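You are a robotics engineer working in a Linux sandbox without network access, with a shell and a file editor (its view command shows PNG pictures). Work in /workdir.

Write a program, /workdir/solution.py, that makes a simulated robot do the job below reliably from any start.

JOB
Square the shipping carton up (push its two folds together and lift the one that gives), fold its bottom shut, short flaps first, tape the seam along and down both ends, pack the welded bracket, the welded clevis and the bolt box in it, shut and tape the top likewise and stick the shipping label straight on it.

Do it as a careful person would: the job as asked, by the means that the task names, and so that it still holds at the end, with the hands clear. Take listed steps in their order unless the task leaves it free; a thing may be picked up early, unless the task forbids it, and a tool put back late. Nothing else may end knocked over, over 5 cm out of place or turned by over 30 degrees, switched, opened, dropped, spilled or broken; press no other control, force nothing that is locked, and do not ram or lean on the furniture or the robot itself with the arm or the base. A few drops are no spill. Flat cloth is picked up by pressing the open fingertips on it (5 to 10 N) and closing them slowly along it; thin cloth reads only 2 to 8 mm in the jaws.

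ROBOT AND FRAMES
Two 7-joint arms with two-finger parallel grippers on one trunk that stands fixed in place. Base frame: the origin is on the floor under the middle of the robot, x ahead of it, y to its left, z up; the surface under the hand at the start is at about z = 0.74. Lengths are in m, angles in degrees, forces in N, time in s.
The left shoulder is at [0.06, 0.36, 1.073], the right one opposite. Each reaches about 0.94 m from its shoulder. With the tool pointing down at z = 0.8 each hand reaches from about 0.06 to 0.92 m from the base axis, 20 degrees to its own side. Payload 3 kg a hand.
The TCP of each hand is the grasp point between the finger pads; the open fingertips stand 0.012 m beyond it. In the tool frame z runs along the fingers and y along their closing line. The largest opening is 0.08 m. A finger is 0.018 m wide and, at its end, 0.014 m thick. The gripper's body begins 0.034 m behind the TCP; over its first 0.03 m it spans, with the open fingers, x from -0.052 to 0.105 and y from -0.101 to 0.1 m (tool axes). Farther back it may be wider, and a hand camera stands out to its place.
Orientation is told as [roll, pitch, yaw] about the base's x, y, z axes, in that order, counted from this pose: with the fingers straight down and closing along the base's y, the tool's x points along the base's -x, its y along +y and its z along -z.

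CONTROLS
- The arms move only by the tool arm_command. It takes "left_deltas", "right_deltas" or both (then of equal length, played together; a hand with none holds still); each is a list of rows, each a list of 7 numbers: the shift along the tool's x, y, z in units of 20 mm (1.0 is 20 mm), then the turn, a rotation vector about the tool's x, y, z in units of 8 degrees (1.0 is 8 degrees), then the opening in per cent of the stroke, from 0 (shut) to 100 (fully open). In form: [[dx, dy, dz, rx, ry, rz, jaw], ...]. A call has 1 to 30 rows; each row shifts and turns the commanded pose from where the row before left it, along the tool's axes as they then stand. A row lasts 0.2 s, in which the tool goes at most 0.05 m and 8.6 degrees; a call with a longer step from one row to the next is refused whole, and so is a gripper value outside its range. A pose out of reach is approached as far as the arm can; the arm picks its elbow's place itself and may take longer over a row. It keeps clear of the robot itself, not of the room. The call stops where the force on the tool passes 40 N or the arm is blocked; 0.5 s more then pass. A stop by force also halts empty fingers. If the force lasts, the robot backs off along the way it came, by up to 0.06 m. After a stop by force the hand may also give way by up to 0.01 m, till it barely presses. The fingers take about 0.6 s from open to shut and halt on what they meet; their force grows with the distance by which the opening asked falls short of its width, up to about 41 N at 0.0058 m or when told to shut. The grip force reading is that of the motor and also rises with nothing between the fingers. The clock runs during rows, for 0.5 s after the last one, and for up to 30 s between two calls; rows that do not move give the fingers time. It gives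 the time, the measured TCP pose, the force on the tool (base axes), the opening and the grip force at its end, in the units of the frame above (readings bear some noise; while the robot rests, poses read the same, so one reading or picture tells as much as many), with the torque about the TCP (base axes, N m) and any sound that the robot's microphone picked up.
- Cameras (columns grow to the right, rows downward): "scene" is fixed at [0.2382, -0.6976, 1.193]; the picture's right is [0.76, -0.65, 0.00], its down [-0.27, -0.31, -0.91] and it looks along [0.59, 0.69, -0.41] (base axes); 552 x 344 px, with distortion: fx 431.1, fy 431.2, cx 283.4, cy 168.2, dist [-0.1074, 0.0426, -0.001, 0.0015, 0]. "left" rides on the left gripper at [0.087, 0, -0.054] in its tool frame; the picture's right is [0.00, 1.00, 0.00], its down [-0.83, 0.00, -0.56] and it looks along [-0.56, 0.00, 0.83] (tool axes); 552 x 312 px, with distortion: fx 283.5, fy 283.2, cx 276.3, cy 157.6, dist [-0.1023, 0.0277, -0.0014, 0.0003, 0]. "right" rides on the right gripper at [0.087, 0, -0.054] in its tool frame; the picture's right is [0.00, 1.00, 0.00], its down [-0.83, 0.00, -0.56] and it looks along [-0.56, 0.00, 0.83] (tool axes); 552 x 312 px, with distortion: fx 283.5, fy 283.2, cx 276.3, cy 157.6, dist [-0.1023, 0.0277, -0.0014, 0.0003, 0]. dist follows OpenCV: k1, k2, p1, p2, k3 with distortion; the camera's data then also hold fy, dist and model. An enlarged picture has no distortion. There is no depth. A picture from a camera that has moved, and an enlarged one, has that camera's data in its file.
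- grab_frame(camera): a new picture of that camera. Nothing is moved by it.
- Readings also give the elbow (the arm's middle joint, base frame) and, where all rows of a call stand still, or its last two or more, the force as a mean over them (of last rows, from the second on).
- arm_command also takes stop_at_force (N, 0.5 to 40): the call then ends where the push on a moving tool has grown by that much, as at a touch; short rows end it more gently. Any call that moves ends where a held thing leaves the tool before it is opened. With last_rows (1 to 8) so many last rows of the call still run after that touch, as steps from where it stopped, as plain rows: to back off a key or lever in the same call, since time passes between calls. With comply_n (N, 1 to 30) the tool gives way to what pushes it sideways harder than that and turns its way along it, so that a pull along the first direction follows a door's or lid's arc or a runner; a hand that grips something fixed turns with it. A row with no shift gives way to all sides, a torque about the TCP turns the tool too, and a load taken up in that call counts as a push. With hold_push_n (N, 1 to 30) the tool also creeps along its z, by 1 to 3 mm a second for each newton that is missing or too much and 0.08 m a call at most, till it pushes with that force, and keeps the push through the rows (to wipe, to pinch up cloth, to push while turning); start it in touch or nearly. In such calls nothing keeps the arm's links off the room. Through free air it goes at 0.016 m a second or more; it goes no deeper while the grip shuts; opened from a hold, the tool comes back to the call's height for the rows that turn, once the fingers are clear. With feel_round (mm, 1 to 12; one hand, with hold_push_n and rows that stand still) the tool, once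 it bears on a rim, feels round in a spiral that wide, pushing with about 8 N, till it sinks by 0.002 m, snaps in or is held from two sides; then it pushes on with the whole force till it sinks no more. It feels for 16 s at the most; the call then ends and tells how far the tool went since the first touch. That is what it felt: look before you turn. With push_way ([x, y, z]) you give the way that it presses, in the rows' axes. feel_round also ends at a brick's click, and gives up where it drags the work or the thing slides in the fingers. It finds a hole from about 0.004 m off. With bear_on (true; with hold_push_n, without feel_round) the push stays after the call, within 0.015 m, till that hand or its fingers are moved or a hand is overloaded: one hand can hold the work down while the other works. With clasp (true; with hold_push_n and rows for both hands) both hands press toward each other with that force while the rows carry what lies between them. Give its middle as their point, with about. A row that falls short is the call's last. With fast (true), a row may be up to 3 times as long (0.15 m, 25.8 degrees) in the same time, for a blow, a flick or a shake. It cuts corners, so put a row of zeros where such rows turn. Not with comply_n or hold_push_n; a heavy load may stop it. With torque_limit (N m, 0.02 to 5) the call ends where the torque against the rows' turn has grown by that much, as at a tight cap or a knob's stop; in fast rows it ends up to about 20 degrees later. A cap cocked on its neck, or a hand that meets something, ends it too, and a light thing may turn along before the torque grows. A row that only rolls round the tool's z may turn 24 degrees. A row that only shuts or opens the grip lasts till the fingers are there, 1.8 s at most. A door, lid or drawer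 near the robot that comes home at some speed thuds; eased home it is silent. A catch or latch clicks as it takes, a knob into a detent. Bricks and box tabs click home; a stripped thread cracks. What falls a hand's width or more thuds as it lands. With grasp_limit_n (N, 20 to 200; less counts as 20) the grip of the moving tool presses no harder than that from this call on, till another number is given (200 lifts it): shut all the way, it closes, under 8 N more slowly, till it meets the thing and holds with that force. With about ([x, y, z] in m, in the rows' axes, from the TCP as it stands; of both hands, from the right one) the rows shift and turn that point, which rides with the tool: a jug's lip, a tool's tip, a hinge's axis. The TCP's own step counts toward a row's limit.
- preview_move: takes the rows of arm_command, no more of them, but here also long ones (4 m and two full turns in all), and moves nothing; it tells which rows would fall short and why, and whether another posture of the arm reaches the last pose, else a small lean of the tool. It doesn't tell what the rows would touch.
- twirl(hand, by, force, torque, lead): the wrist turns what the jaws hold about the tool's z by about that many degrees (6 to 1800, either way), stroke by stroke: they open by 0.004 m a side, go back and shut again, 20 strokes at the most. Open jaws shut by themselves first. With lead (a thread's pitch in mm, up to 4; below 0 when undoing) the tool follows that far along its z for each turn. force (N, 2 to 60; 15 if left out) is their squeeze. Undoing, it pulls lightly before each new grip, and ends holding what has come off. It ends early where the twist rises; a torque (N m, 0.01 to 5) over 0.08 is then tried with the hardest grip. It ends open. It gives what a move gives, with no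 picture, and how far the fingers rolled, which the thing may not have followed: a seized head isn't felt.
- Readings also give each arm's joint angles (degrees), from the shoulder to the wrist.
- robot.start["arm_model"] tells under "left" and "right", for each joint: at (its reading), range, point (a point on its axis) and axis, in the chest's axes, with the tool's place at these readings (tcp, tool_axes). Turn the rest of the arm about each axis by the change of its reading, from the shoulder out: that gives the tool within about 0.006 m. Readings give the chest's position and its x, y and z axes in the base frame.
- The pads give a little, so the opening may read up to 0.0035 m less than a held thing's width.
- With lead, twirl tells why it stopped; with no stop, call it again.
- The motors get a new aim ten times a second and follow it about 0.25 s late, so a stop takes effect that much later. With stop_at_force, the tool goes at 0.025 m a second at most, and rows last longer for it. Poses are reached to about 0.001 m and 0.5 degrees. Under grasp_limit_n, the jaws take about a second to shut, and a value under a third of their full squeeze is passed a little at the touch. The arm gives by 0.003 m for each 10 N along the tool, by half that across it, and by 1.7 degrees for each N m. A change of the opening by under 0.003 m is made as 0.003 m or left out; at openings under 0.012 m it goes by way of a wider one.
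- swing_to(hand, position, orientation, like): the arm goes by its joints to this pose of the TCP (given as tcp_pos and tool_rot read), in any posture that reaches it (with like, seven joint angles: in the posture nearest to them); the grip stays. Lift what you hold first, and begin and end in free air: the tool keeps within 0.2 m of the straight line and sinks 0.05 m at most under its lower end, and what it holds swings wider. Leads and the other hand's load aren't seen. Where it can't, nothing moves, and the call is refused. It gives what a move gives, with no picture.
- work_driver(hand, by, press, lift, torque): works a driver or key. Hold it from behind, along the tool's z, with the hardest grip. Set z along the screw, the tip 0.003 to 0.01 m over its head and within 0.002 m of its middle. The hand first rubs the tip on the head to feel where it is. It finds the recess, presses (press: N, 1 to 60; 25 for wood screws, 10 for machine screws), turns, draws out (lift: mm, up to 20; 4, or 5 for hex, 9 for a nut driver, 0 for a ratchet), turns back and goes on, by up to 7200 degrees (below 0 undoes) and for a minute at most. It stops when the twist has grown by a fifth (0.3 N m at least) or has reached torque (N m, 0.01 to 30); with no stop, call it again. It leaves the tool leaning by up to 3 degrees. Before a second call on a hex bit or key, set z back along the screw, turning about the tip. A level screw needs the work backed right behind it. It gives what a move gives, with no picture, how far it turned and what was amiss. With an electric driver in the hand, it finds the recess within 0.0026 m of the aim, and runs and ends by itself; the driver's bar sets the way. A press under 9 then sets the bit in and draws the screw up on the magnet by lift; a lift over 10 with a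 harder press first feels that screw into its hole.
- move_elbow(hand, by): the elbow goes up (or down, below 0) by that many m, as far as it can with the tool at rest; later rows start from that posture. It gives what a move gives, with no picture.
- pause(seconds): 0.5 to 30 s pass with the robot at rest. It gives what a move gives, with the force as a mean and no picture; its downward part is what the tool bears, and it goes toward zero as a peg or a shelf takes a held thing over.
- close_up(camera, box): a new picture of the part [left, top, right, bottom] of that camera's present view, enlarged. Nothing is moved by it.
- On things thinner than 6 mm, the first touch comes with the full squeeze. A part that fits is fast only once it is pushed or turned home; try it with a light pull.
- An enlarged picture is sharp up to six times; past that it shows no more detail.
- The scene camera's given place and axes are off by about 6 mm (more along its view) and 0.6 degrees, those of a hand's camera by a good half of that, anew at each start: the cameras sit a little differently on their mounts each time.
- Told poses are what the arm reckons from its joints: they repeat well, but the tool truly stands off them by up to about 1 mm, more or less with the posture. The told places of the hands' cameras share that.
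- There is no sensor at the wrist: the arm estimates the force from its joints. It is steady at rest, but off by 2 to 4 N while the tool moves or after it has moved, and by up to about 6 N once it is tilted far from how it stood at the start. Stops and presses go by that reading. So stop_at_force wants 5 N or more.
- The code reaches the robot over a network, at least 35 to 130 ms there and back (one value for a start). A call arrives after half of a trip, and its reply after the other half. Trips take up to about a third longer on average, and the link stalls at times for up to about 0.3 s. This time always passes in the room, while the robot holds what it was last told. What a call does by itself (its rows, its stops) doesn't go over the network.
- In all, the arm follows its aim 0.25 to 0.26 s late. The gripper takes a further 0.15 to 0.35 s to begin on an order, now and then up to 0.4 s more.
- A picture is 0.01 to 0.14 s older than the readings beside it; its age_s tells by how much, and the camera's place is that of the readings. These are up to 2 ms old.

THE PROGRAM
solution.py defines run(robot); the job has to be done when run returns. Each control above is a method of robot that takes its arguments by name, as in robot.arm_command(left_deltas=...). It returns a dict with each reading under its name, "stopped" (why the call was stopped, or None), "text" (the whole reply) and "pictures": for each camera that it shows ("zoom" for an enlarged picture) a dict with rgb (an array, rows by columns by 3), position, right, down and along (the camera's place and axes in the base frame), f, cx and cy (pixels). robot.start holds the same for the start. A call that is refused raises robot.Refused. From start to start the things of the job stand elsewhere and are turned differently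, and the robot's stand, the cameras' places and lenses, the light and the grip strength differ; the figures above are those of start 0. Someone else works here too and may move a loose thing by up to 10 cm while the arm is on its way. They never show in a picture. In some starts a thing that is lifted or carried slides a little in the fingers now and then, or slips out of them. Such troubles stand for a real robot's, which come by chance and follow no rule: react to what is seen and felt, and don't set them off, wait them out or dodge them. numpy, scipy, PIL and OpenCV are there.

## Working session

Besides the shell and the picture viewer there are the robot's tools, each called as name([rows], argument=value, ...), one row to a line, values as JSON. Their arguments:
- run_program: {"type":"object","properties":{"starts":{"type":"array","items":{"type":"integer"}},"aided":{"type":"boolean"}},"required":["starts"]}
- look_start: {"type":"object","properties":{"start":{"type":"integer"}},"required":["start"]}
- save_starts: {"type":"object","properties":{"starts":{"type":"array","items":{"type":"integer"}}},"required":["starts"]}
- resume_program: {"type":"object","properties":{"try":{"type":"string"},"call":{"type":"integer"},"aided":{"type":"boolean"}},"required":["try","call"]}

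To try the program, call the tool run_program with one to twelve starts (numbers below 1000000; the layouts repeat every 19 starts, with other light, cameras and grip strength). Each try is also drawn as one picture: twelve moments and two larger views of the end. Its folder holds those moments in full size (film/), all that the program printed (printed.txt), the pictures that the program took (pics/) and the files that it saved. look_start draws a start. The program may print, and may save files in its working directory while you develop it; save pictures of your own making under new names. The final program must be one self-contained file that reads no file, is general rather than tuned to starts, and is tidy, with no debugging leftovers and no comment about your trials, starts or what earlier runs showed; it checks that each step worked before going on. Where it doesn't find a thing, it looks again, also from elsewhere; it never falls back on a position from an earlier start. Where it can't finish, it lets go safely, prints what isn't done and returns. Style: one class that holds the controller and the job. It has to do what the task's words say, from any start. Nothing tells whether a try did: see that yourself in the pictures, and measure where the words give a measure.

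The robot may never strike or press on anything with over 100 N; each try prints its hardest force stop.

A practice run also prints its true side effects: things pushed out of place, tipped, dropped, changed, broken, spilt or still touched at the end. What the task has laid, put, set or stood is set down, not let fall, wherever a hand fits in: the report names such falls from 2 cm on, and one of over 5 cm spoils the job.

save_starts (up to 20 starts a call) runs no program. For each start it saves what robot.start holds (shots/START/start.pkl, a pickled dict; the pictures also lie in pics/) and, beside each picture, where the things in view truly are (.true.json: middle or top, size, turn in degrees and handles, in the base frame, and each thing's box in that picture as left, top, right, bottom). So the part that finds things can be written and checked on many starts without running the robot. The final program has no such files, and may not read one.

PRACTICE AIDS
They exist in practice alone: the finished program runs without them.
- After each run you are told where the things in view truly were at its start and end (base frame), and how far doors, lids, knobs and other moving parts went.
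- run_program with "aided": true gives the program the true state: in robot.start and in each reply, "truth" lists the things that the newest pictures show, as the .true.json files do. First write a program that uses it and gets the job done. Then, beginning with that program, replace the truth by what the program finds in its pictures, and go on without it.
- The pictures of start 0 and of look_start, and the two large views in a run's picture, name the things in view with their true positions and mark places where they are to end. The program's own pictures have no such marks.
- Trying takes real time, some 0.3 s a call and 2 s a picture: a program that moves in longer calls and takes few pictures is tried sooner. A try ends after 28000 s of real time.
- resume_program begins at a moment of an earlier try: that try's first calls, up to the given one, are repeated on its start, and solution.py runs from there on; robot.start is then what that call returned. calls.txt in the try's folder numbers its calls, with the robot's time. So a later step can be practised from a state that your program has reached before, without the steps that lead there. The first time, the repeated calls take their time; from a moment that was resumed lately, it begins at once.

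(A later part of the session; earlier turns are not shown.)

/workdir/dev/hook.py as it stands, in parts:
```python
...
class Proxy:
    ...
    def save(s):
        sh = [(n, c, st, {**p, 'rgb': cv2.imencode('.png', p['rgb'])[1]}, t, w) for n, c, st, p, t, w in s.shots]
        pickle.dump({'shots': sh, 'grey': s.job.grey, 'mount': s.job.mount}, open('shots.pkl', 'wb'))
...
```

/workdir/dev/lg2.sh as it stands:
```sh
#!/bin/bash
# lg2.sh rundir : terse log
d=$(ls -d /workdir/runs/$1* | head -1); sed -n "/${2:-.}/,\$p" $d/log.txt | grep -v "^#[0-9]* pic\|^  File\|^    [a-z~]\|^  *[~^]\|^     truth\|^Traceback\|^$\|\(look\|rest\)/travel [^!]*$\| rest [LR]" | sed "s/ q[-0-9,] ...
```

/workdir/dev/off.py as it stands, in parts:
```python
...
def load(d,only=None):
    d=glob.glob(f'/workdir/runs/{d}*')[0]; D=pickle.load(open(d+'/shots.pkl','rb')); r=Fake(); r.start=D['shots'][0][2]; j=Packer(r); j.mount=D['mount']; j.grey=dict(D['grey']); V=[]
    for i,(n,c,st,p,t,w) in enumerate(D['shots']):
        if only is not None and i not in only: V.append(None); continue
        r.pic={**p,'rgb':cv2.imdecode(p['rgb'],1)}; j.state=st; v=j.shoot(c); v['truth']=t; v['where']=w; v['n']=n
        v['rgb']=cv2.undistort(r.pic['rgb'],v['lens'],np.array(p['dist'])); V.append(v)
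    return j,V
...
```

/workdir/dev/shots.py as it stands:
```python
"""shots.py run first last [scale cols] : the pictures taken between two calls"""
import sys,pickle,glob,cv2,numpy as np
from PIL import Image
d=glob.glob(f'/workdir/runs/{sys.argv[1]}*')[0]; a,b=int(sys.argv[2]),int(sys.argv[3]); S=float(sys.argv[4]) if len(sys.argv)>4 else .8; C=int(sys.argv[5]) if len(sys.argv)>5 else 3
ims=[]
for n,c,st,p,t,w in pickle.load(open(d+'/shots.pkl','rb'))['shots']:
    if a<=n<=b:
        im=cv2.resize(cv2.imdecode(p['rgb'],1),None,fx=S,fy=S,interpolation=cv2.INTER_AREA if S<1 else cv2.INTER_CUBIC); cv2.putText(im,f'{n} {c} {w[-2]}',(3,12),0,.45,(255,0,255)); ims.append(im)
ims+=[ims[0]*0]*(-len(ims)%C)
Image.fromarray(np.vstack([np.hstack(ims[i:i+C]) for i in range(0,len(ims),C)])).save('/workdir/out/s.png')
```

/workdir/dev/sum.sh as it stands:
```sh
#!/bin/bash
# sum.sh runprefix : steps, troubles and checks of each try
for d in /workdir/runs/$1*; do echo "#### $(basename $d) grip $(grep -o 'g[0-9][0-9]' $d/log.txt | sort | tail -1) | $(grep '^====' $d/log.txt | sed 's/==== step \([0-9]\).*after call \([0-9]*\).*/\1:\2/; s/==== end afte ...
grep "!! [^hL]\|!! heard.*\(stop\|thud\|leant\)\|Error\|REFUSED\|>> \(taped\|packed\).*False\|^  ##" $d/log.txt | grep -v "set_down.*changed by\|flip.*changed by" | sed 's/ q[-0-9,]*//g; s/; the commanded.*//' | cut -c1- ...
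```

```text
truly, at the end (base frame, m): shipping carton middle [0.665, -0.33, 0.792], turned 172.0 degrees; shipping label middle [0.675, -0.067, 0.74], turned 179.0 degrees; label feeder middle [0.791, 0.011, 0.777], turned -89.0 degrees; shipping carton back wall middle [0.68, -0.177, 0.792], turned to 92.6 degrees (shut 90.0, open 0.0); shipping carton back top flap middle [0.674, -0.215, 0.843], turned to 90.3 degrees (shut 90.0, open 0.0); shipping carton right top flap middle [0.599, -0.242, 0.839], turned to 90.0 degrees (shut 90.0, open 0.0); shipping carton left top flap middle [0.745, -0.265, 0.839], turned to 90.0 degrees (shut 90.0, open 0.0); shipping carton front top flap middle [0.67, -0.292, 0.843], turned to 90.2 degrees (shut 90.0, open 0.0); shipping carton right wall middle [0.561, -0.238, 0.792], turned to 87.4 degrees (shut 90.0, open 0.0); shipping carton left wall middle [0.783, -0.269, 0.792], turned to 87.4 degrees (shut 90.0, open 0.0); red tape gun middle [0.762, -0.522, 0.769], turned 14.0 degrees; leaflet middle [1.067, -0.15, 0.873], turned -69.0 degrees
truly, parts that move: shipping carton back bottom flap turns from 90 (shut) to 0 (open) degrees: 0 at the start, -1.5 to 90.3 on the way, 90 at the end; shipping carton front bottom flap turns from 90 (shut) to 0 (open) degrees: 0 at the start, -1.5 to 90.3 on the way, 90 at the end; shipping carton back wall turns from 90 (shut) to 0 (open) degrees: 178 at the start, 45 to 178 on the way, 92.6 at the end; shipping carton left bottom flap turns from 90 (shut) to 0 (open) degrees: 0 at the start, 0 to 116.6 on the way, 89.7 at the end; shipping carton left wall turns from 90 (shut) to 0 (open) degrees: 2 at the start, 2 to 135 on the way, 87.4 at the end; shipping carton back top flap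 turns from 90 (shut) to 0 (open) degrees: 0 at the start, -142.5 to 90.3 on the way, 90.3 at the end; shipping carton front top flap turns from 90 (shut) to 0 (open) degrees: 0 at the start, -142 to 90.3 on the way, 90.2 at the end; shipping carton left top flap turns from 90 (shut) to 0 (open) degrees: 0 at the start, 0 to 117.8 on the way, 90 at the end
RuntimeError: the feeder can't be made out

start 236: the program ran to its end; ended at 862 s after 408 calls; force stops 0; side effects: none; picture: runs/094_start236/film.png
truly, at the start (base frame, m): shipping carton middle [0.722, -0.087, 0.742], turned -84.0 degrees; welded bracket middle [0.773, 0.327, 0.759], turned 53.0 degrees; shipping carton inside top [0.678, -0.092, 0.818], turned -84.0 degrees; welded clevis middle [0.59, 0.06, 0.759], turned 172.0 degrees; bolt box middle [0.649, 0.181, 0.756], turned -57.0 degrees; shipping label middle [0.803, 0.145, 0.815], turned -124.0 degrees; shipping carton back bottom flap middle [0.65, -0.246, 0.751], turned to 0.0 degrees (shut 90.0, open 0.0); shipping carton right bottom flap middle [0.658, -0.28, 0.744], turned to -0.0 degrees (shut 90.0, open 0.0); shipping carton back wall middle [0.738, -0.237, 0.751], turned to 178.0 degrees (shut 90.0, open 0.0); shipping carton right wall middle [0.742, -0.272, 0.744], turned to 2.0 degrees (shut 90.0, open 0.0); shipping carton front bottom flap middle [0.634, -0.097, 0.742], turned to 0.0 degrees (shut 90.0, open 0.0); shipping carton left bottom flap middle [0.634, -0.062, 0.748], turned to 0.0 degrees (shut 90.0, open 0.0); shipping carton back top flap middle [0.827, -0.227, 0.751], turned to 0.0 degrees (shut 90.0, open 0.0); shipping carton left wall middle [0.719, -0.053, 0.748], turned to 2.0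 degrees (shut 90.0, open 0.0); shipping carton right top flap middle [0.827, -0.262, 0.744], turned to -0.0 degrees (shut 90.0, open 0.0); shipping carton front top flap middle [0.811, -0.078, 0.742], turned to 0.0 degrees (shut 90.0, open 0.0)
truly, at the end (base frame, m): shipping carton middle [0.665, -0.27, 0.792], turned 172.0 degrees; shipping label middle [0.679, -0.193, 0.846], turned -98.0 degrees; shipping carton front top flap middle [0.67, -0.232, 0.843], turned to 90.2 degrees (shut 90.0, open 0.0); red tape gun middle [0.737, -0.489, 0.769], turned 0.0 degrees; shipping carton right top flap middle [0.599, -0.182, 0.839], turned to 89.9 degrees (shut 90.0, open 0.0); shipping carton right wall middle [0.561, -0.178, 0.792], turned to 87.4 degrees (shut 90.0, open 0.0); shipping carton left top flap middle [0.745, -0.205, 0.839], turned to 89.9 degrees (shut 90.0, open 0.0); shipping carton back top flap middle [0.674, -0.155, 0.843], turned to 90.2 degrees (shut 90.0, open 0.0)
truly, parts that move: shipping carton back bottom flap turns from 90 (shut) to 0 (open) degrees: 0 at the start, -1.8 to 90.3 on the way, 90 at the end; shipping carton right bottom flap turns from 90 (shut) to 0 (open) degrees: -0 at the start, -0 to 119.5 on the way, 89.7 at the end; shipping carton back wall turns from 90 (shut) to 0 (open) degrees: 178 at the start, 45 to 178 on the way, 92.6 at the end; shipping carton right wall turns from 90 (shut) to 0 (open) degrees: 2 at the start, 2 to 135 on the way, 87.4 at the end; shipping carton front bottom flap turns from 90 (shut) to 0 (open) degrees: 0 at the start, -1.5 to 90.3 on the way, 90 at the end; shipping carton left bottom flap turns from 90 (shut) to 0 (open) degrees: 0 at the start, 0 to 113.5 on the way, 89.7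 at the end; shipping carton back top flap turns from 90 (shut) to 0 (open) degrees: 0 at the start, -143.2 to 90.3 on the way, 90.2 at the end; shipping carton left wall turns from 90 (shut) to 0 (open) degrees: 2 at the start, 2 to 135 on the way, 87.4 at the end

start 237: the program ran to its end; ended at 1064 s after 534 calls; force stops 0; side effects: none; picture: runs/094_start237/film.png
truly, at the start (base frame, m): shipping carton middle [0.73, -0.225, 0.742], turned -90.0 degrees; welded bracket middle [0.693, -0.057, 0.759], turned -128.0 degrees; shipping carton inside top [0.685, -0.225, 0.818], turned -90.0 degrees; welded clevis middle [0.646, 0.134, 0.759], turned -104.0 degrees; bolt box middle [0.768, 0.122, 0.756], turned 112.0 degrees; shipping label middle [0.82, -0.01, 0.815], turned -90.0 degrees; shipping carton back bottom flap middle [0.641, -0.375, 0.751], turned to 0.0 degrees (shut 90.0, open 0.0); shipping carton right bottom flap middle [0.645, -0.41, 0.744], turned to -0.0 degrees (shut 90.0, open 0.0); shipping carton front bottom flap middle [0.641, -0.225, 0.742], turned to 0.0 degrees (shut 90.0, open 0.0); shipping carton back wall middle [0.73, -0.375, 0.751], turned to 178.0 degrees (shut 90.0, open 0.0); shipping carton right wall middle [0.73, -0.41, 0.744], turned to 2.0 degrees (shut 90.0, open 0.0); label feeder middle [0.846, -0.01, 0.777], turned -90.0 degrees; shipping carton left bottom flap middle [0.645, -0.19, 0.748], turned to 0.0 degrees (shut 90.0, open 0.0); shipping carton left wall middle [0.73, -0.19, 0.748], turned to 2.0 degrees (shut 90.0, open 0.0); shipping carton back top flap middle [0.819, -0.375, 0.751], turned to 0.0 degrees (shut 90.0, open 0.0); shipping carton right top flap middle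 [0.815, -0.41, 0.744], turned to -0.0 degrees (shut 90.0, open 0.0)
truly, at the end (base frame, m): shipping carton middle [0.661, -0.346, 0.866], turned -7.0 degrees; welded bracket middle [0.572, 0.199, 0.759], turned -160.0 degrees; shipping carton inside top [0.67, -0.27, 0.911], turned -7.0 degrees; welded clevis middle [0.646, 0.134, 0.759], turned -104.0 degrees; bolt box middle [0.768, 0.122, 0.756], turned 112.0 degrees; shipping label middle [0.82, -0.01, 0.815], turned -90.0 degrees; shipping carton left bottom flap middle [0.6, -0.262, 0.913], turned to 90.0 degrees (shut 90.0, open 0.0); shipping carton front bottom flap middle [0.665, -0.308, 0.917], turned to 89.9 degrees (shut 90.0, open 0.0); shipping carton back bottom flap middle [0.682, -0.232, 0.917], turned to 90.3 degrees (shut 90.0, open 0.0); shipping carton left wall middle [0.563, -0.256, 0.866], turned to 87.4 degrees (shut 90.0, open 0.0); shipping carton back wall middle [0.686, -0.194, 0.866], turned to 92.6 degrees (shut 90.0, open 0.0); shipping carton right bottom flap middle [0.747, -0.278, 0.913], turned to 90.0 degrees (shut 90.0, open 0.0); shipping carton left top flap middle [0.563, -0.256, 0.782], turned to 0.0 degrees (shut 90.0, open 0.0); shipping carton front top flap middle [0.661, -0.346, 0.778], turned to 0.5 degrees (shut 90.0, open 0.0); shipping carton back top flap middle [0.686, -0.195, 0.778], turned to 1.0 degrees (shut 90.0, open 0.0); label feeder middle [0.846, -0.01, 0.777], turned -90.0 degrees
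truly, parts that move: shipping carton back bottom flap turns from 90 (shut) to 0 (open) degrees: 0 at the start, -1.1 to 90.3 on the way, 90.3 at the end; shipping carton right bottom flap turns from 90 (shut) to 0 (open) degrees: -0 at the start, -0 to 120 on the way, 90 at the end; shipping carton front bottom flap turns from 90 (shut) to 0 (open) degrees: 0 at the start, -0.9 to 90.2 on the way, 89.9 at the end; shipping carton back wall turns from 90 (shut) to 0 (open) degrees: 178 at the start, 45 to 178 on the way, 92.6 at the end; shipping carton right wall turns from 90 (shut) to 0 (open) degrees: 2 at the start, 2 to 135 on the way, 87.4 at the end; shipping carton left bottom flap turns from 90 (shut) to 0 (open) degrees: 0 at the start, 0 to 117 on the way, 90 at the end; shipping carton left wall turns from 90 (shut) to 0 (open) degrees: 2 at the start, 2 to 135 on the way, 87.4 at the end; shipping carton back top flap turns from 90 (shut) to 0 (open) degrees: 0 at the start, 0 to 7.4 on the way, 1 at the end
RuntimeError: it has no effect

start 238: the program ran to its end; ended at 870 s after 413 calls; force stops 0; side effects: none; picture: runs/094_start238/film.png
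truly, at the start (base frame, m): shipping carton middle [0.767, -0.165, 0.742], turned -101.0 degrees; welded bracket middle [0.672, 0.054, 0.759], turned 148.0 degrees; shipping carton inside top [0.723, -0.156, 0.818], turned -101.0 degrees; welded clevis middle [0.577, 0.12, 0.759], turned -111.0 degrees; bolt box middle [0.811, 0.175, 0.756], turned 39.0 degrees; shipping label middle [0.82, 0.04, 0.815], turned -90.0 degrees; shipping carton back bottom flap middle [0.651, -0.295, 0.751], turned to 0.0 degrees (shut 90.0, open 0.0); shipping carton right bottom flap middle [0.648, -0.33, 0.744], turned to -0.0 degrees (shut 90.0, open 0.0); shipping carton back wall middle [0.738, -0.312, 0.751], turned to 178.0 degrees (shut 90.0, open 0.0); shipping carton front bottom flap middle [0.68, -0.148, 0.742], turned to 0.0 degrees (shut 90.0, open 0.0); shipping carton back top flap middle [0.825, -0.329, 0.751], turned to 0.0 degrees (shut 90.0, open 0.0); shipping carton left bottom flap middle [0.69, -0.114, 0.748], turned to 0.0 degrees (shut 90.0, open 0.0); label feeder middle [0.846, 0.04, 0.777], turned -90.0 degrees; shipping carton left wall middle [0.774, -0.13, 0.748], turned to 2.0 degrees (shut 90.0, open 0.0); red tape gun middle [0.744, -0.556, 0.769], turned 10.0 degrees; shipping carton front top flap middle [0.854, -0.182, 0.742], turned to 0.0 degrees (shut 90.0, open 0.0)
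truly, at the end (base frame, m): shipping carton middle [0.665, -0.33, 0.792], turned 172.0 degrees; shipping label middle [0.673, -0.252, 0.845], turned -98.0 degrees; shipping carton front top flap middle [0.67, -0.292, 0.843], turned to 90.2 degrees (shut 90.0, open 0.0); shipping carton right top flap middle [0.599, -0.242, 0.839], turned to 89.9 degrees (shut 90.0, open 0.0); shipping carton right wall middle [0.561, -0.238, 0.792], turned to 87.4 degrees (shut 90.0, open 0.0); shipping carton back top flap middle [0.674, -0.214, 0.843], turned to 90.2 degrees (shut 90.0, open 0.0); red tape gun middle [0.749, -0.554, 0.769], turned 10.0 degrees
truly, parts that move: shipping carton back bottom flap turns from 90 (shut) to 0 (open) degrees: 0 at the start, -1.5 to 90.3 on the way, 90 at the end; shipping carton right bottom flap turns from 90 (shut) to 0 (open) degrees: -0 at the start, -0 to 118.2 on the way, 89.7 at the end; shipping carton back wall turns from 90 (shut) to 0 (open) degrees: 178 at the start, 45 to 178 on the way, 92.6 at the end; shipping carton front bottom flap turns from 90 (shut) to 0 (open) degrees: 0 at the start, -1.5 to 90.3 on the way, 90 at the end; shipping carton back top flap turns from 90 (shut) to 0 (open) degrees: 0 at the start, -141.6 to 90.3 on the way, 90.2 at the end; shipping carton left bottom flap turns from 90 (shut) to 0 (open) degrees: 0 at the start, 0 to 116.9 on the way, 89.7 at the end; shipping carton left wall turns from 90 (shut) to 0 (open) degrees: 2 at the start, 2 to 135 on the way, 87.4 at the end; shipping carton front top flap turns from 90 (shut) to 0 (open) degrees: 0 at the start, -142.3 to 90.3 on the way, 90.2 at the end

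start 239: the program ran to its end; ended at 854 s after 414 calls; force stops 0; side effects: none; picture: runs/094_start239/film.png
truly, at the start (base frame, m): shipping carton middle [0.738, -0.197, 0.742], turned -110.0 degrees; welded bracket middle [0.693, 0.002, 0.759], turned -113.0 degrees; shipping carton inside top [0.697, -0.182, 0.818], turned -110.0 degrees; welded clevis middle [0.763, 0.276, 0.759], turned 50.0 degrees; bolt box middle [0.689, 0.154, 0.756], turned -27.0 degrees; shipping label middle [0.851, 0.047, 0.815], turned -93.0 degrees; shipping carton back bottom flap middle [0.604, -0.308, 0.751], turned to 0.0 degrees (shut 90.0, open 0.0); shipping carton back wall middle [0.687, -0.338, 0.751], turned to 178.0 degrees (shut 90.0, open 0.0); shipping carton front bottom flap middle [0.655, -0.167, 0.742], turned to 0.0 degrees (shut 90.0, open 0.0); shipping carton left bottom flap middle [0.671, -0.135, 0.748], turned to 0.0 degrees (shut 90.0, open 0.0); shipping carton left wall middle [0.75, -0.164, 0.748], turned to 2.0 degrees (shut 90.0, open 0.0); shipping carton back top flap middle [0.77, -0.369, 0.751], turned to 0.0 degrees (shut 90.0, open 0.0); shipping carton front top flap middle [0.822, -0.228, 0.742], turned to 0.0 degrees (shut 90.0, open 0.0); shipping carton left top flap middle [0.83, -0.194, 0.748], turned to 0.0 degrees (shut 90.0, open 0.0); label feeder middle [0.877, 0.046, 0.777], turned -93.0 degrees; red tape gun middle [0.749, -0.575, 0.769], turned 12.0 degrees
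truly, at the end (base frame, m): shipping carton middle [0.666, -0.343, 0.792], turned 172.0 degrees; shipping label middle [0.676, -0.268, 0.845], turned -98.0 degrees; shipping carton front top flap middle [0.671, -0.305, 0.843], turned to 90.2 degrees (shut 90.0, open 0.0); shipping carton right top flap middle [0.6, -0.254, 0.839], turned to 89.9 degrees (shut 90.0, open 0.0); shipping carton right wall middle [0.562, -0.25, 0.792], turned to 87.4 degrees (shut 90.0, open 0.0); shipping carton back top flap middle [0.675, -0.227, 0.843], turned to 90.2 degrees (shut 90.0, open 0.0); red tape gun middle [0.76, -0.569, 0.769], turned 12.0 degrees
truly, parts that move: shipping carton back bottom flap turns from 90 (shut) to 0 (open) degrees: 0 at the start, -1 to 90.3 on the way, 90 at the end; shipping carton back wall turns from 90 (shut) to 0 (open) degrees: 178 at the start, 45 to 178 on the way, 92.6 at the end; shipping carton front bottom flap turns from 90 (shut) to 0 (open) degrees: 0 at the start, -1.2 to 90.2 on the way, 90 at the end; shipping carton left bottom flap turns from 90 (shut) to 0 (open) degrees: 0 at the start, 0 to 115.5 on the way, 89.7 at the end; shipping carton left wall turns from 90 (shut) to 0 (open) degrees: 2 at the start, 2 to 135 on the way, 87.4 at the end; shipping carton back top flap turns from 90 (shut) to 0 (open) degrees: 0 at the start, -141.5 to 90.3 on the way, 90.2 at the end; shipping carton front top flap turns from 90 (shut) to 0 (open) degrees: 0 at the start, -141.2 to 90.3 on the way, 90.2 at the end; shipping carton left top flap turns from 90 (shut) to 0 (open) degrees: 0 at the start, 0 to 118 on the way, 89.9 at the end

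start 240: the program ran to its end; ended at 862 s after 413 calls; force stops 0; side effects: none; picture: runs/094_start240/film.png
truly, at the start (base frame, m): shipping carton middle [0.78, -0.225, 0.742], turned -90.0 degrees; welded bracket middle [0.704, -0.079, 0.759], turned -180.0 degrees; shipping carton inside top [0.735, -0.225, 0.818], turned -90.0 degrees; welded clevis middle [0.716, 0.167, 0.759], turned 44.0 degrees; bolt box middle [0.774, 0.029, 0.756], turned -138.0 degrees; shipping label middle [0.87, -0.01, 0.815], turned -90.0 degrees; shipping carton back bottom flap middle [0.691, -0.375, 0.751], turned to 0.0 degrees (shut 90.0, open 0.0); shipping carton right bottom flap middle [0.695, -0.41, 0.744], turned to -0.0 degrees (shut 90.0, open 0.0); shipping carton front bottom flap middle [0.691, -0.225, 0.742], turned to 0.0 degrees (shut 90.0, open 0.0); shipping carton left bottom flap middle [0.695, -0.19, 0.748], turned to 0.0 degrees (shut 90.0, open 0.0); label feeder middle [0.896, -0.01, 0.777], turned -90.0 degrees; shipping carton back wall middle [0.78, -0.375, 0.751], turned to 178.0 degrees (shut 90.0, open 0.0); shipping carton right wall middle [0.78, -0.41, 0.744], turned to 2.0 degrees (shut 90.0, open 0.0)
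truly, at the end (base frame, m): shipping carton middle [0.666, -0.347, 0.792], turned 172.0 degrees; shipping label middle [0.671, -0.271, 0.845], turned -99.0 degrees; shipping carton front top flap middle [0.672, -0.309, 0.843], turned to 90.2 degrees (shut 90.0, open 0.0); shipping carton right top flap middle [0.601, -0.259, 0.839], turned to 89.9 degrees (shut 90.0, open 0.0); shipping carton right wall middle [0.563, -0.255, 0.792], turned to 87.5 degrees (shut 90.0, open 0.0); shipping carton back top flap middle [0.676, -0.232, 0.843], turned to 90.2 degrees (shut 90.0, open 0.0); shipping carton left top flap middle [0.747, -0.283, 0.839], turned to 89.9 degrees (shut 90.0, open 0.0); shipping carton front bottom flap middle [0.672, -0.309, 0.742], turned to 90.0 degrees (shut 90.0, open 0.0)
truly, parts that move: shipping carton back bottom flap turns from 90 (shut) to 0 (open) degrees: 0 at the start, -0.5 to 90.3 on the way, 90 at the end; shipping carton right bottom flap turns from 90 (shut) to 0 (open) degrees: -0 at the start, -0 to 119 on the way, 89.7 at the end; shipping carton front bottom flap turns from 90 (shut) to 0 (open) degrees: 0 at the start, -0.6 to 90.3 on the way, 90 at the end; shipping carton left bottom flap turns from 90 (shut) to 0 (open) degrees: 0 at the start, 0 to 115 on the way, 89.7 at the end; shipping carton back wall turns from 90 (shut) to 0 (open) degrees: 178 at the start, 45 to 178 on the way, 92.5 at the end; shipping carton right wall turns from 90 (shut) to 0 (open) degrees: 2 at the start, 2 to 135 on the way, 87.5 at the end; shipping carton back top flap turns from 90 (shut) to 0 (open) degrees: 0 at the start, -142.9 to 90.3 on the way, 90.2 at the end; shipping carton right top flap turns from 90 (shut) to 0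 (open) degrees: -0 at the start, -0 to 118.1 on the way, 89.9 at the end

start 241: the program ran to its end; ended at 830 s after 407 calls; force stops 0; side effects: welded bracket was let fall 2 cm into its place; picture: runs/094_start241/film.png
truly, at the start (base frame, m): shipping carton middle [0.713, -0.2, 0.742], turned -62.0 degrees; welded bracket middle [0.622, 0.031, 0.759], turned -163.0 degrees; shipping carton inside top [0.674, -0.221, 0.818], turned -62.0 degrees; welded clevis middle [0.607, 0.265, 0.759], turned 123.0 degrees; bolt box middle [0.594, 0.161, 0.756], turned 81.0 degrees; shipping label middle [0.778, 0.054, 0.815], turned -60.0 degrees; shipping carton back bottom flap middle [0.705, -0.374, 0.751], turned to 0.0 degrees (shut 90.0, open 0.0); shipping carton front bottom flap middle [0.635, -0.242, 0.742], turned to 0.0 degrees (shut 90.0, open 0.0); shipping carton left bottom flap middle [0.621, -0.21, 0.748], turned to 0.0 degrees (shut 90.0, open 0.0); shipping carton right bottom flap middle [0.726, -0.404, 0.744], turned to -0.0 degrees (shut 90.0, open 0.0); shipping carton back wall middle [0.784, -0.332, 0.751], turned to 178.0 degrees (shut 90.0, open 0.0); shipping carton left wall middle [0.696, -0.169, 0.748], turned to 2.0 degrees (shut 90.0, open 0.0); red tape gun middle [0.749, -0.529, 0.769], turned 6.0 degrees; shipping carton back top flap middle [0.862, -0.29, 0.751], turned to 0.0 degrees (shut 90.0, open 0.0); shipping carton left top flap middle [0.771, -0.129, 0.748], turned to 0.0 degrees (shut 90.0, open 0.0); shipping carton front top flap middle [0.791, -0.158, 0.742], turned to 0.0 degrees (shut 90.0, open 0.0)
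truly, at the end (base frame, m): shipping carton middle [0.665, -0.313, 0.792], turned 172.0 degrees; shipping label middle [0.673, -0.237, 0.845], turned -99.0 degrees; shipping carton front top flap middle [0.67, -0.275, 0.843], turned to 90.2 degrees (shut 90.0, open 0.0); shipping carton right top flap middle [0.6, -0.224, 0.839], turned to 89.9 degrees (shut 90.0, open 0.0); shipping carton right wall middle [0.562, -0.22, 0.792], turned to 87.4 degrees (shut 90.0, open 0.0); red tape gun middle [0.758, -0.531, 0.769], turned 6.0 degrees; shipping carton back top flap middle [0.675, -0.198, 0.843], turned to 90.2 degrees (shut 90.0, open 0.0); shipping carton front bottom flap middle [0.67, -0.275, 0.742], turned to 90.0 degrees (shut 90.0, open 0.0)
truly, parts that move: shipping carton back bottom flap turns from 90 (shut) to 0 (open) degrees: 0 at the start, -1.4 to 90.3 on the way, 90 at the end; shipping carton front bottom flap turns from 90 (shut) to 0 (open) degrees: 0 at the start, -1.7 to 90.3 on the way, 90 at the end; shipping carton left bottom flap turns from 90 (shut) to 0 (open) degrees: 0 at the start, 0 to 120.2 on the way, 89.7 at the end; shipping carton right bottom flap turns from 90 (shut) to 0 (open) degrees: -0 at the start, -0 to 117.8 on the way, 89.7 at the end; shipping carton back wall turns from 90 (shut) to 0 (open) degrees: 178 at the start, 45 to 178 on the way, 92.6 at the end; shipping carton left wall turns from 90 (shut) to 0 (open) degrees: 2 at the start, 2 to 135 on the way, 87.4 at the end; shipping carton back top flap turns from 90 (shut) to 0 (open) degrees: 0 at the start, -142.1 to 90.3 on the way, 90.2 at the end; shipping carton left top flap turns from 90 (shut) to 0 (open) degrees: 0 at the start, 0 to 118.4 on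 the way, 89.9 at the end

start 242: the program ran to its end; ended at 805 s after 398 calls; force stops 0; side effects: none; picture: runs/094_start242/film.png
truly, at the start (base frame, m): shipping carton middle [0.73, -0.175, 0.742], turned -90.0 degrees; welded bracket middle [0.719, 0.241, 0.759], turned 88.0 degrees; shipping carton inside top [0.685, -0.175, 0.818], turned -90.0 degrees; welded clevis middle [0.661, 0.15, 0.759], turned 22.0 degrees; bolt box middle [0.608, 0.006, 0.756], turned 144.0 degrees; shipping label middle [0.82, 0.04, 0.815], turned -90.0 degrees; shipping carton front bottom flap middle [0.641, -0.175, 0.742], turned to 0.0 degrees (shut 90.0, open 0.0); shipping carton back bottom flap middle [0.641, -0.325, 0.751], turned to 0.0 degrees (shut 90.0, open 0.0); shipping carton left bottom flap middle [0.645, -0.14, 0.748], turned to 0.0 degrees (shut 90.0, open 0.0); shipping carton right bottom flap middle [0.645, -0.36, 0.744], turned to -0.0 degrees (shut 90.0, open 0.0); shipping carton back wall middle [0.73, -0.325, 0.751], turned to 178.0 degrees (shut 90.0, open 0.0); shipping carton left wall middle [0.73, -0.14, 0.748], turned to 2.0 degrees (shut 90.0, open 0.0); shipping carton right wall middle [0.73, -0.36, 0.744], turned to 2.0 degrees (shut 90.0, open 0.0); label feeder middle [0.846, 0.04, 0.777], turned -90.0 degrees; shipping carton left top flap middle [0.815, -0.14, 0.748], turned to 0.0 degrees (shut 90.0, open 0.0); shipping carton front top flap middle [0.819, -0.175, 0.742], turned to 0.0 degrees (shut 90.0, open 0.0)
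truly, at the end (base frame, m): shipping carton middle [0.664, -0.335, 0.792], turned 171.0 degrees; shipping label middle [0.67, -0.259, 0.845], turned -99.0 degrees; shipping carton front top flap middle [0.67, -0.297, 0.843], turned to 90.2 degrees (shut 90.0, open 0.0); shipping carton right top flap middle [0.6, -0.245, 0.839], turned to 89.9 degrees (shut 90.0, open 0.0); shipping carton right wall middle [0.562, -0.241, 0.792], turned to 87.4 degrees (shut 90.0, open 0.0); shipping carton back top flap middle [0.676, -0.22, 0.843], turned to 90.2 degrees (shut 90.0, open 0.0); red tape gun middle [0.753, -0.554, 0.769], turned 10.0 degrees; shipping carton front bottom flap middle [0.67, -0.297, 0.742], turned to 90.0 degrees (shut 90.0, open 0.0)
truly, parts that move: shipping carton front bottom flap turns from 90 (shut) to 0 (open) degrees: 0 at the start, -1.5 to 90.3 on the way, 90 at the end; shipping carton back bottom flap turns from 90 (shut) to 0 (open) degrees: 0 at the start, -1.6 to 90.3 on the way, 90 at the end; shipping carton left bottom flap turns from 90 (shut) to 0 (open) degrees: 0 at the start, 0 to 118.3 on the way, 89.7 at the end; shipping carton right bottom flap turns from 90 (shut) to 0 (open) degrees: -0 at the start, -0 to 118.6 on the way, 89.7 at the end; shipping carton back wall turns from 90 (shut) to 0 (open) degrees: 178 at the start, 45 to 178 on the way, 92.6 at the end; shipping carton left wall turns from 90 (shut) to 0 (open) degrees: 2 at the start, 2 to 135 on the way, 87.4 at the end; shipping carton right wall turns from 90 (shut) to 0 (open) degrees: 2 at the start, 2 to 135 on the way, 87.4 at the end; shipping carton left top flap turns from 90 (shut) to 0 (open) degrees: 0 at the start, 0 to 120.3 on the way,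 89.9 at the end

start 243: the program ran to its end; ended at 932 s after 451 calls; force stops 0; side effects: none; picture: runs/094_start243/film.png
truly, at the start (base frame, m): shipping carton middle [0.694, -0.212, 0.742], turned -58.0 degrees; welded bracket middle [0.615, 0.07, 0.759], turned 7.0 degrees; shipping carton inside top [0.657, -0.236, 0.818], turned -58.0 degrees; welded clevis middle [0.659, -0.015, 0.759], turned -131.0 degrees; bolt box middle [0.833, 0.2, 0.756], turned 26.0 degrees; shipping label middle [0.793, 0.022, 0.815], turned -75.0 degrees; shipping carton front bottom flap middle [0.619, -0.26, 0.742], turned to 0.0 degrees (shut 90.0, open 0.0); shipping carton left bottom flap middle [0.604, -0.228, 0.748], turned to 0.0 degrees (shut 90.0, open 0.0); shipping carton back bottom flap middle [0.699, -0.387, 0.751], turned to 0.0 degrees (shut 90.0, open 0.0); shipping carton right bottom flap middle [0.721, -0.414, 0.744], turned to -0.0 degrees (shut 90.0, open 0.0); shipping carton left wall middle [0.675, -0.183, 0.748], turned to 2.0 degrees (shut 90.0, open 0.0); shipping carton back wall middle [0.774, -0.339, 0.751], turned to 178.0 degrees (shut 90.0, open 0.0); label feeder middle [0.818, 0.029, 0.777], turned -75.0 degrees; shipping carton left top flap middle [0.747, -0.137, 0.748], turned to 0.0 degrees (shut 90.0, open 0.0); shipping carton front top flap middle [0.769, -0.165, 0.742], turned to 0.0 degrees (shut 90.0, open 0.0); shipping carton back top flap middle [0.849, -0.292, 0.751], turned to 0.0 degrees (shut 90.0, open 0.0)
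truly, at the end (base frame, m): shipping carton middle [0.663, -0.348, 0.792], turned 172.0 degrees; shipping label middle [0.676, -0.271, 0.845], turned -97.0 degrees; shipping carton front top flap middle [0.668, -0.31, 0.843], turned to 90.2 degrees (shut 90.0, open 0.0); shipping carton right top flap middle [0.598, -0.26, 0.839], turned to 89.9 degrees (shut 90.0, open 0.0); shipping carton right wall middle [0.559, -0.256, 0.792], turned to 87.4 degrees (shut 90.0, open 0.0); shipping carton back top flap middle [0.672, -0.233, 0.843], turned to 90.2 degrees (shut 90.0, open 0.0); red tape gun middle [0.764, -0.644, 0.769], turned 30.0 degrees; shipping carton left wall middle [0.781, -0.286, 0.792], turned to 87.4 degrees (shut 90.0, open 0.0); shipping carton back wall middle [0.677, -0.195, 0.792], turned to 92.6 degrees (shut 90.0, open 0.0)
truly, parts that move: shipping carton front bottom flap turns from 90 (shut) to 0 (open) degrees: 0 at the start, -1.5 to 90.3 on the way, 90 at the end; shipping carton left bottom flap turns from 90 (shut) to 0 (open) degrees: 0 at the start, 0 to 116.2 on the way, 89.7 at the end; shipping carton back bottom flap turns from 90 (shut) to 0 (open) degrees: 0 at the start, -1.5 to 90.3 on the way, 90 at the end; shipping carton right bottom flap turns from 90 (shut) to 0 (open) degrees: -0 at the start, -0 to 117.5 on the way, 89.7 at the end; shipping carton left wall turns from 90 (shut) to 0 (open) degrees: 2 at the start, 2 to 135 on the way, 87.4 at the end; shipping carton back wall turns from 90 (shut) to 0 (open) degrees: 178 at the start, 45 to 178 on the way, 92.6 at the end; shipping carton left top flap turns from 90 (shut) to 0 (open) degrees: 0 at the start, 0 to 117.1 on the way, 89.9 at the end; shipping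 carton front top flap turns from 90 (shut) to 0 (open) degrees: 0 at the start, -142.6 to 90.3 on the way, 90.2 at the end
```

```bash
cd /workdir; rm -rf /tmp/src_094; cp -r src /tmp/src_094; N=8 W=150 dev/sum.sh 094 | grep -v "raise Runt\|^RuntimeError: stopped" | cut -c1-150; W=170 dev/lg2.sh 094_start235 "==== step 8" | head -30 | cut -c1-140
```

```text
#### 094_start229 grip g34 | 0:0 1:6 2:73 3:108 4:163 5:185 6:271 7:309 8:363 end 394 
#### 094_start233 grip g42 | 0:0 1:6 2:87 3:121 4:177 5:199 6:272 7:310 8:365 end 395 
#### 094_start234 grip g43 | 0:0 1:6 2:72 3:106 4:232 5:254 6:341 7:379 8:435 end 466 
  >> taped () False
#### 094_start235 grip g34 | 0:0 1:6 2:73 3:107 4:162 5:184 6:270 7:309 8:363 
RuntimeError: the feeder can't be made out
RuntimeError: the feeder can't be made out
#### 094_start236 grip g44 | 0:0 1:6 2:85 3:119 4:175 5:197 6:283 7:320 8:374 end 406 
#### 094_start237 grip g21 | 0:0 1:6 2:79 3:114 
  >> taped () False
  >> taped () False
  >> taped () False
  >> taped () False
  >> taped () False
  >> taped () False
RuntimeError: it has no effect
#### 094_start238 grip g42 | 0:0 1:6 2:86 3:122 4:177 5:199 6:285 7:325 8:381 end 411 
#### 094_start239 grip g24 | 0:0 1:6 2:78 3:112 4:170 5:192 6:291 7:330 8:384 end 412 
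#### 094_start240 grip g34 | 0:0 1:6 2:100 3:135 4:191 5:213 6:286 7:325 8:381 end 412 
#11 27 relay/pick L 758,14,786 F0,2,3 w71.0 !! stopped in row 2 (left hand): the force on the tool changed by as much as was asked
#### 094_start241 grip g36 | 0:0 1:6 2:87 3:121 4:175 5:197 6:283 7:320 8:376 end 406 
#### 094_start242 grip g26 | 0:0 1:6 2:78 3:112 4:168 5:190 6:276 7:314 8:366 end 396 
#### 094_start243 grip g25 | 0:0 1:6 2:92 3:127 4:184 5:206 6:324 7:365 8:420 end 450 
==== step 8 stick the label on after call 363 {'carton': [0.672, -0.253, -7.932, 92.081], 'gun': [0.759, -0.523, 13.855], 'feeder': [0.764, 
 >> spot feeder [0.7668 0.0126 1.1412] match 0.97 truth ([0.79, 0.012, 0.777], -89.0, 0)
#367 780 take_label/travel L 650,10,896 F1,-1,-0 w71.5
#368 781 repeat/take_label L 670,11,836 F0,-2,-4 w71.5
#369 784 repeat/take_label L 720,12,836 F0,-3,-2 w71.5
#370 785 take_label/grip L 720,11,838 F0,-4,1 w0.1g34
#371 789 repeat/take_label L 690,12,956 F1,-2,-4 w0.1g34
 >> spot feeder None match 0.11 truth ([0.791, 0.011, 0.777], -89.0, 0)
 >> spot feeder [0.7659 0.0117 1.1716] match 0.73 truth ([0.791, 0.011, 0.777], -89.0, 0)
 >> spot feeder None match 0.26 truth ([0.791, 0.011, 0.777], -89.0, 0)
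 >> spot feeder [0.766 0.012 1.1684] match 0.75 truth ([0.791, 0.011, 0.777], -89.0, 0)
 >> spot feeder None match 0.25 truth ([0.791, 0.011, 0.777], -89.0, 0)
 >> spot feeder [0.7662 0.0119 1.2628] match 0.75 truth ([0.791, 0.011, 0.777], -89.0, 0)
 !! LET GO Traceback (most recent call last):
RuntimeError: the feeder can't be made out
#387 807 let_go/let_go
#388 808 let_go/grip L 625,120,1086 F1,-1,2 w20.2
#389 809 let_go/grip R 625,-401,1087 F-0,-0,1 w67.9
#390 810 let_go/let_go L 629,120,1106 F1,0,1 w20.2
#391 811 let_go/let_go L 629,120,1106 F1,0,1 w20.2
#392 812 let_go/let_go R 629,-401,1106 F0,0,1 w67.9
#393 813 let_go/let_go R 629,-401,1106 F0,0,1 w67.9
 >> spot feeder None match 0.11 truth ([0.791, 0.011, 0.777], -89.0, 0)
 >> spot feeder [0.766 0.0124 1.369 ] match 0.64 truth ([0.791, 0.011, 0.777], -89.0, 0)
 >> spot feeder None match 0.07 truth ([0.791, 0.011, 0.777], -89.0, 0)
 >> spot feeder [0.7664 0.0119 1.9424] match 0.74 truth ([0.791, 0.011, 0.777], -89.0, 0)
 >> spot feeder [0.7668 0.0115 1.6557] match 0.82 truth ([0.791, 0.011, 0.777], -89.0, 0)
#408 836 take_label/travel L 650,9,896 F-1,-1,-2 w72.2
#409 838 repeat/take_label L 671,9,836 F2,-4,-3 w72.2
#410 840 repeat/take_label L 720,11,836 F0,-4,-1 w72.2
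```

```bash
cd /workdir; grep -h "take_label/grip\|repeat/take_label" runs/09[34]*/log.txt | grep -B1 -A1 "grip" | grep -o "w0\.[0-9]*" | sort | uniq -c; python3 dev/shots.py 094_start235 364 378 0.7 3; cp out/s.png out/s1.png; grep -n "taped ()" -B12 runs/094_start237/log.txt | grep "pic" | head -8 | tr '\n' ' '
```

```text
      4 w0.0
      2 w0.1
      2 w0.2
     14 w0.3
      6 w0.4
187-#161 pic25 left 188-#162 pic26 right 192-#164 pic27 left 193-#165 pic28 right 196-#168 pic29 right 198-#170 pic30 right 269-#235 pic36 left 270-#236 pic37 right 
```

View /workdir/out/s1.png

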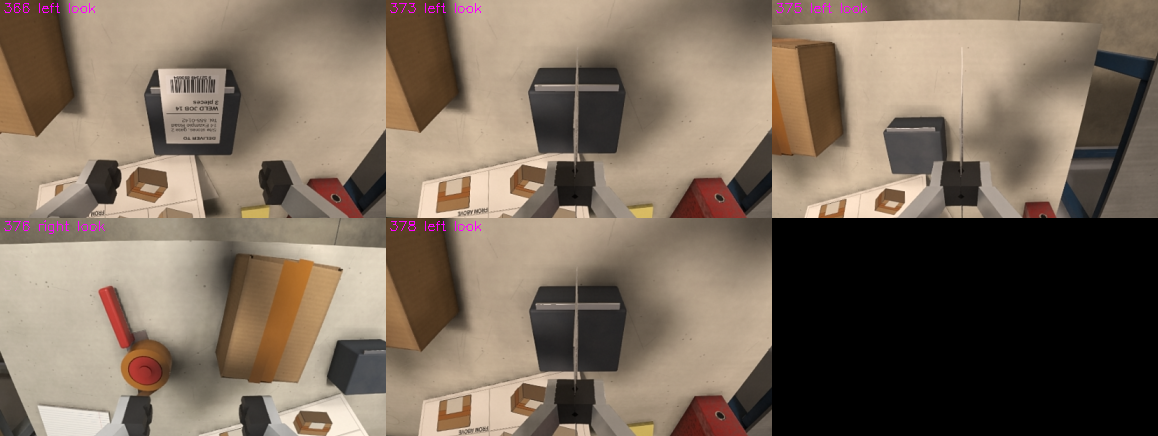

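```bash
cd /workdir; python3 - <<'EOF'
import pickle,cv2,numpy as np
from PIL import Image
S=pickle.load(open('runs/094_start237/shots.pkl','rb'))['shots']
ims=[]
for n,c,st,p,t,w in S:
    if w[-2]=='look' and 'wrapped' not in w and w[0]=='taped' or (len(w)>2 and w[0]=='taped'):
        im=cv2.resize(cv2.imdecode(p['rgb'],1),None,fx=.7,fy=.7,interpolation=cv2.INTER_AREA); cv2.putText(im,f'{n} {c}',(3,12),0,.45,(255,0,255)); ims.append(im)
print(len(ims)); ims=[im for i,im in enumerate(ims)][:12]
ims+=[ims[0]*0]*(-len(ims)%4)
Image.fromarray(np.vstack([np.hstack(ims[i:i+4]) for i in range(0,len(ims),4)])).save('out/s.png')
EOF
W=170 dev/lg2.sh 094_start237 "==== step 3" | sed -n '2,50p' | cut -c1-110 | grep -v "press\|grip_handle\| L "
```

```text
12
 >> find_standing ((90, 90),) [ 0.6669 -0.269 -8.3446 87.4281] [ 90. 102.238 93.6534 93.324 ] match 0.89
 >> spot gun [ 0.7431 -0.606 9.7773] match 0.88 truth ([0.744, -0.606, 0.769], 10.0, 0)
#124 235 tape_once/take_gun R 704,-629,798 F-0,-1,-4 w22.0g20
#125 240 tape_once/draw_tape R 821,-291,1049 F1,-1,-6 w22.0g20
#126 241 tape_once/draw_tape R 814,-289,1049 F2,-1,-6 w22.0g20
#127 244 draw_tape/tape_end R 810,-289,1062 F-0,-2,-5 w22.0g20
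#128 247 draw_tape/tape_end R 810,-289,1075 F0,-1,-5 w22.0g19
#129 250 draw_tape/tape_end R 810,-290,1087 F0,-1,-6 w22.0g20
#130 253 draw_tape/tape_end R 809,-290,1100 F0,0,-6 w22.0g20
#131 255 tape_once/draw_tape R 787,-286,1123 F2,-1,-5 w22.0g20
#132 256 tape_once/draw_tape R 788,-287,1121 F1,-2,4 w22.0g20 !! heard: rip
#133 260 tape_once/draw_tape R 684,-272,1121 F4,-2,5 w22.0g20 !! heard: rip, rip
#140 272 tape_once/draw_tape R 563,-254,1121 F4,-2,5 w22.0g20 !! heard: rip, rip, rip
#141 278 tape_once/draw_tape R 395,-229,1030 F0,-2,-6 w22.0g20
#142 280 draw_tape/tape_end R 399,-230,1029 F2,-2,-6 w23.0g20 !! heard: rip
#143 283 draw_tape/tape_end R 400,-230,1009 F1,-2,-5 w23.0g20 !! heard: rip
#144 285 draw_tape/tape_end R 399,-230,994 F1,-2,-5 w23.2g20 !! heard: rip
#145 288 draw_tape/tape_end R 399,-230,981 F2,-1,-6 w23.2g20
#146 289 tape_once/draw_tape R 395,-229,982 F2,-2,-6 w23.2g20
#147 291 draw_tape/cut_tape R 435,-235,1014 F-2,-1,-6 w23.2g20
#148 292 draw_tape/cut_tape R 445,-236,1016 F-0,-2,-7 w23.0g20
#149 293 draw_tape/cut_tape R 443,-236,1020 F1,-1,-6 w23.0g20
#150 295 draw_tape/cut_tape R 453,-237,1023 F-6,0,-4 w23.2g19
#151 296 draw_tape/cut_tape R 436,-235,1015 F2,-2,-6 w23.2g20
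#152 298 draw_tape/cut_tape R 449,-237,1019 F-8,-1,-4 w23.2g20 !! heard: snap
#153 301 tape_once/draw_tape R 477,-241,1128 F0,-1,-7 w22.2g20
#154 307 tape_once/return_gun R 706,-628,818 F-0,-1,-4 w21.9g20
#155 308 return_gun/set_down R 705,-628,779 F1,-1,-3 w22.0g20
#156 309 return_gun/set_down R 706,-628,769 F-1,-1,-2 w22.0g20 !! stopped in row 1 (right hand): the force on 
#157 310 set_down/grip R 706,-628,769 F-1,-0,1 w48.1
#158 311 return_gun/set_down R 706,-629,868 F-1,-1,-1 w48.1
 >> find_standing ((90, 90), (90, 35)) [ 0.6676 -0.2708 -8.9826 87.5029] [85.6692 83.3871 85.7935 83.7609] mat
 >> taped () False
 >> find_standing ((87, 35), (90, 90)) [ 0.6677 -0.2706 -8.9991 87.5776] [84.7327 83.2858 85.3822 83.619 ] mat
```

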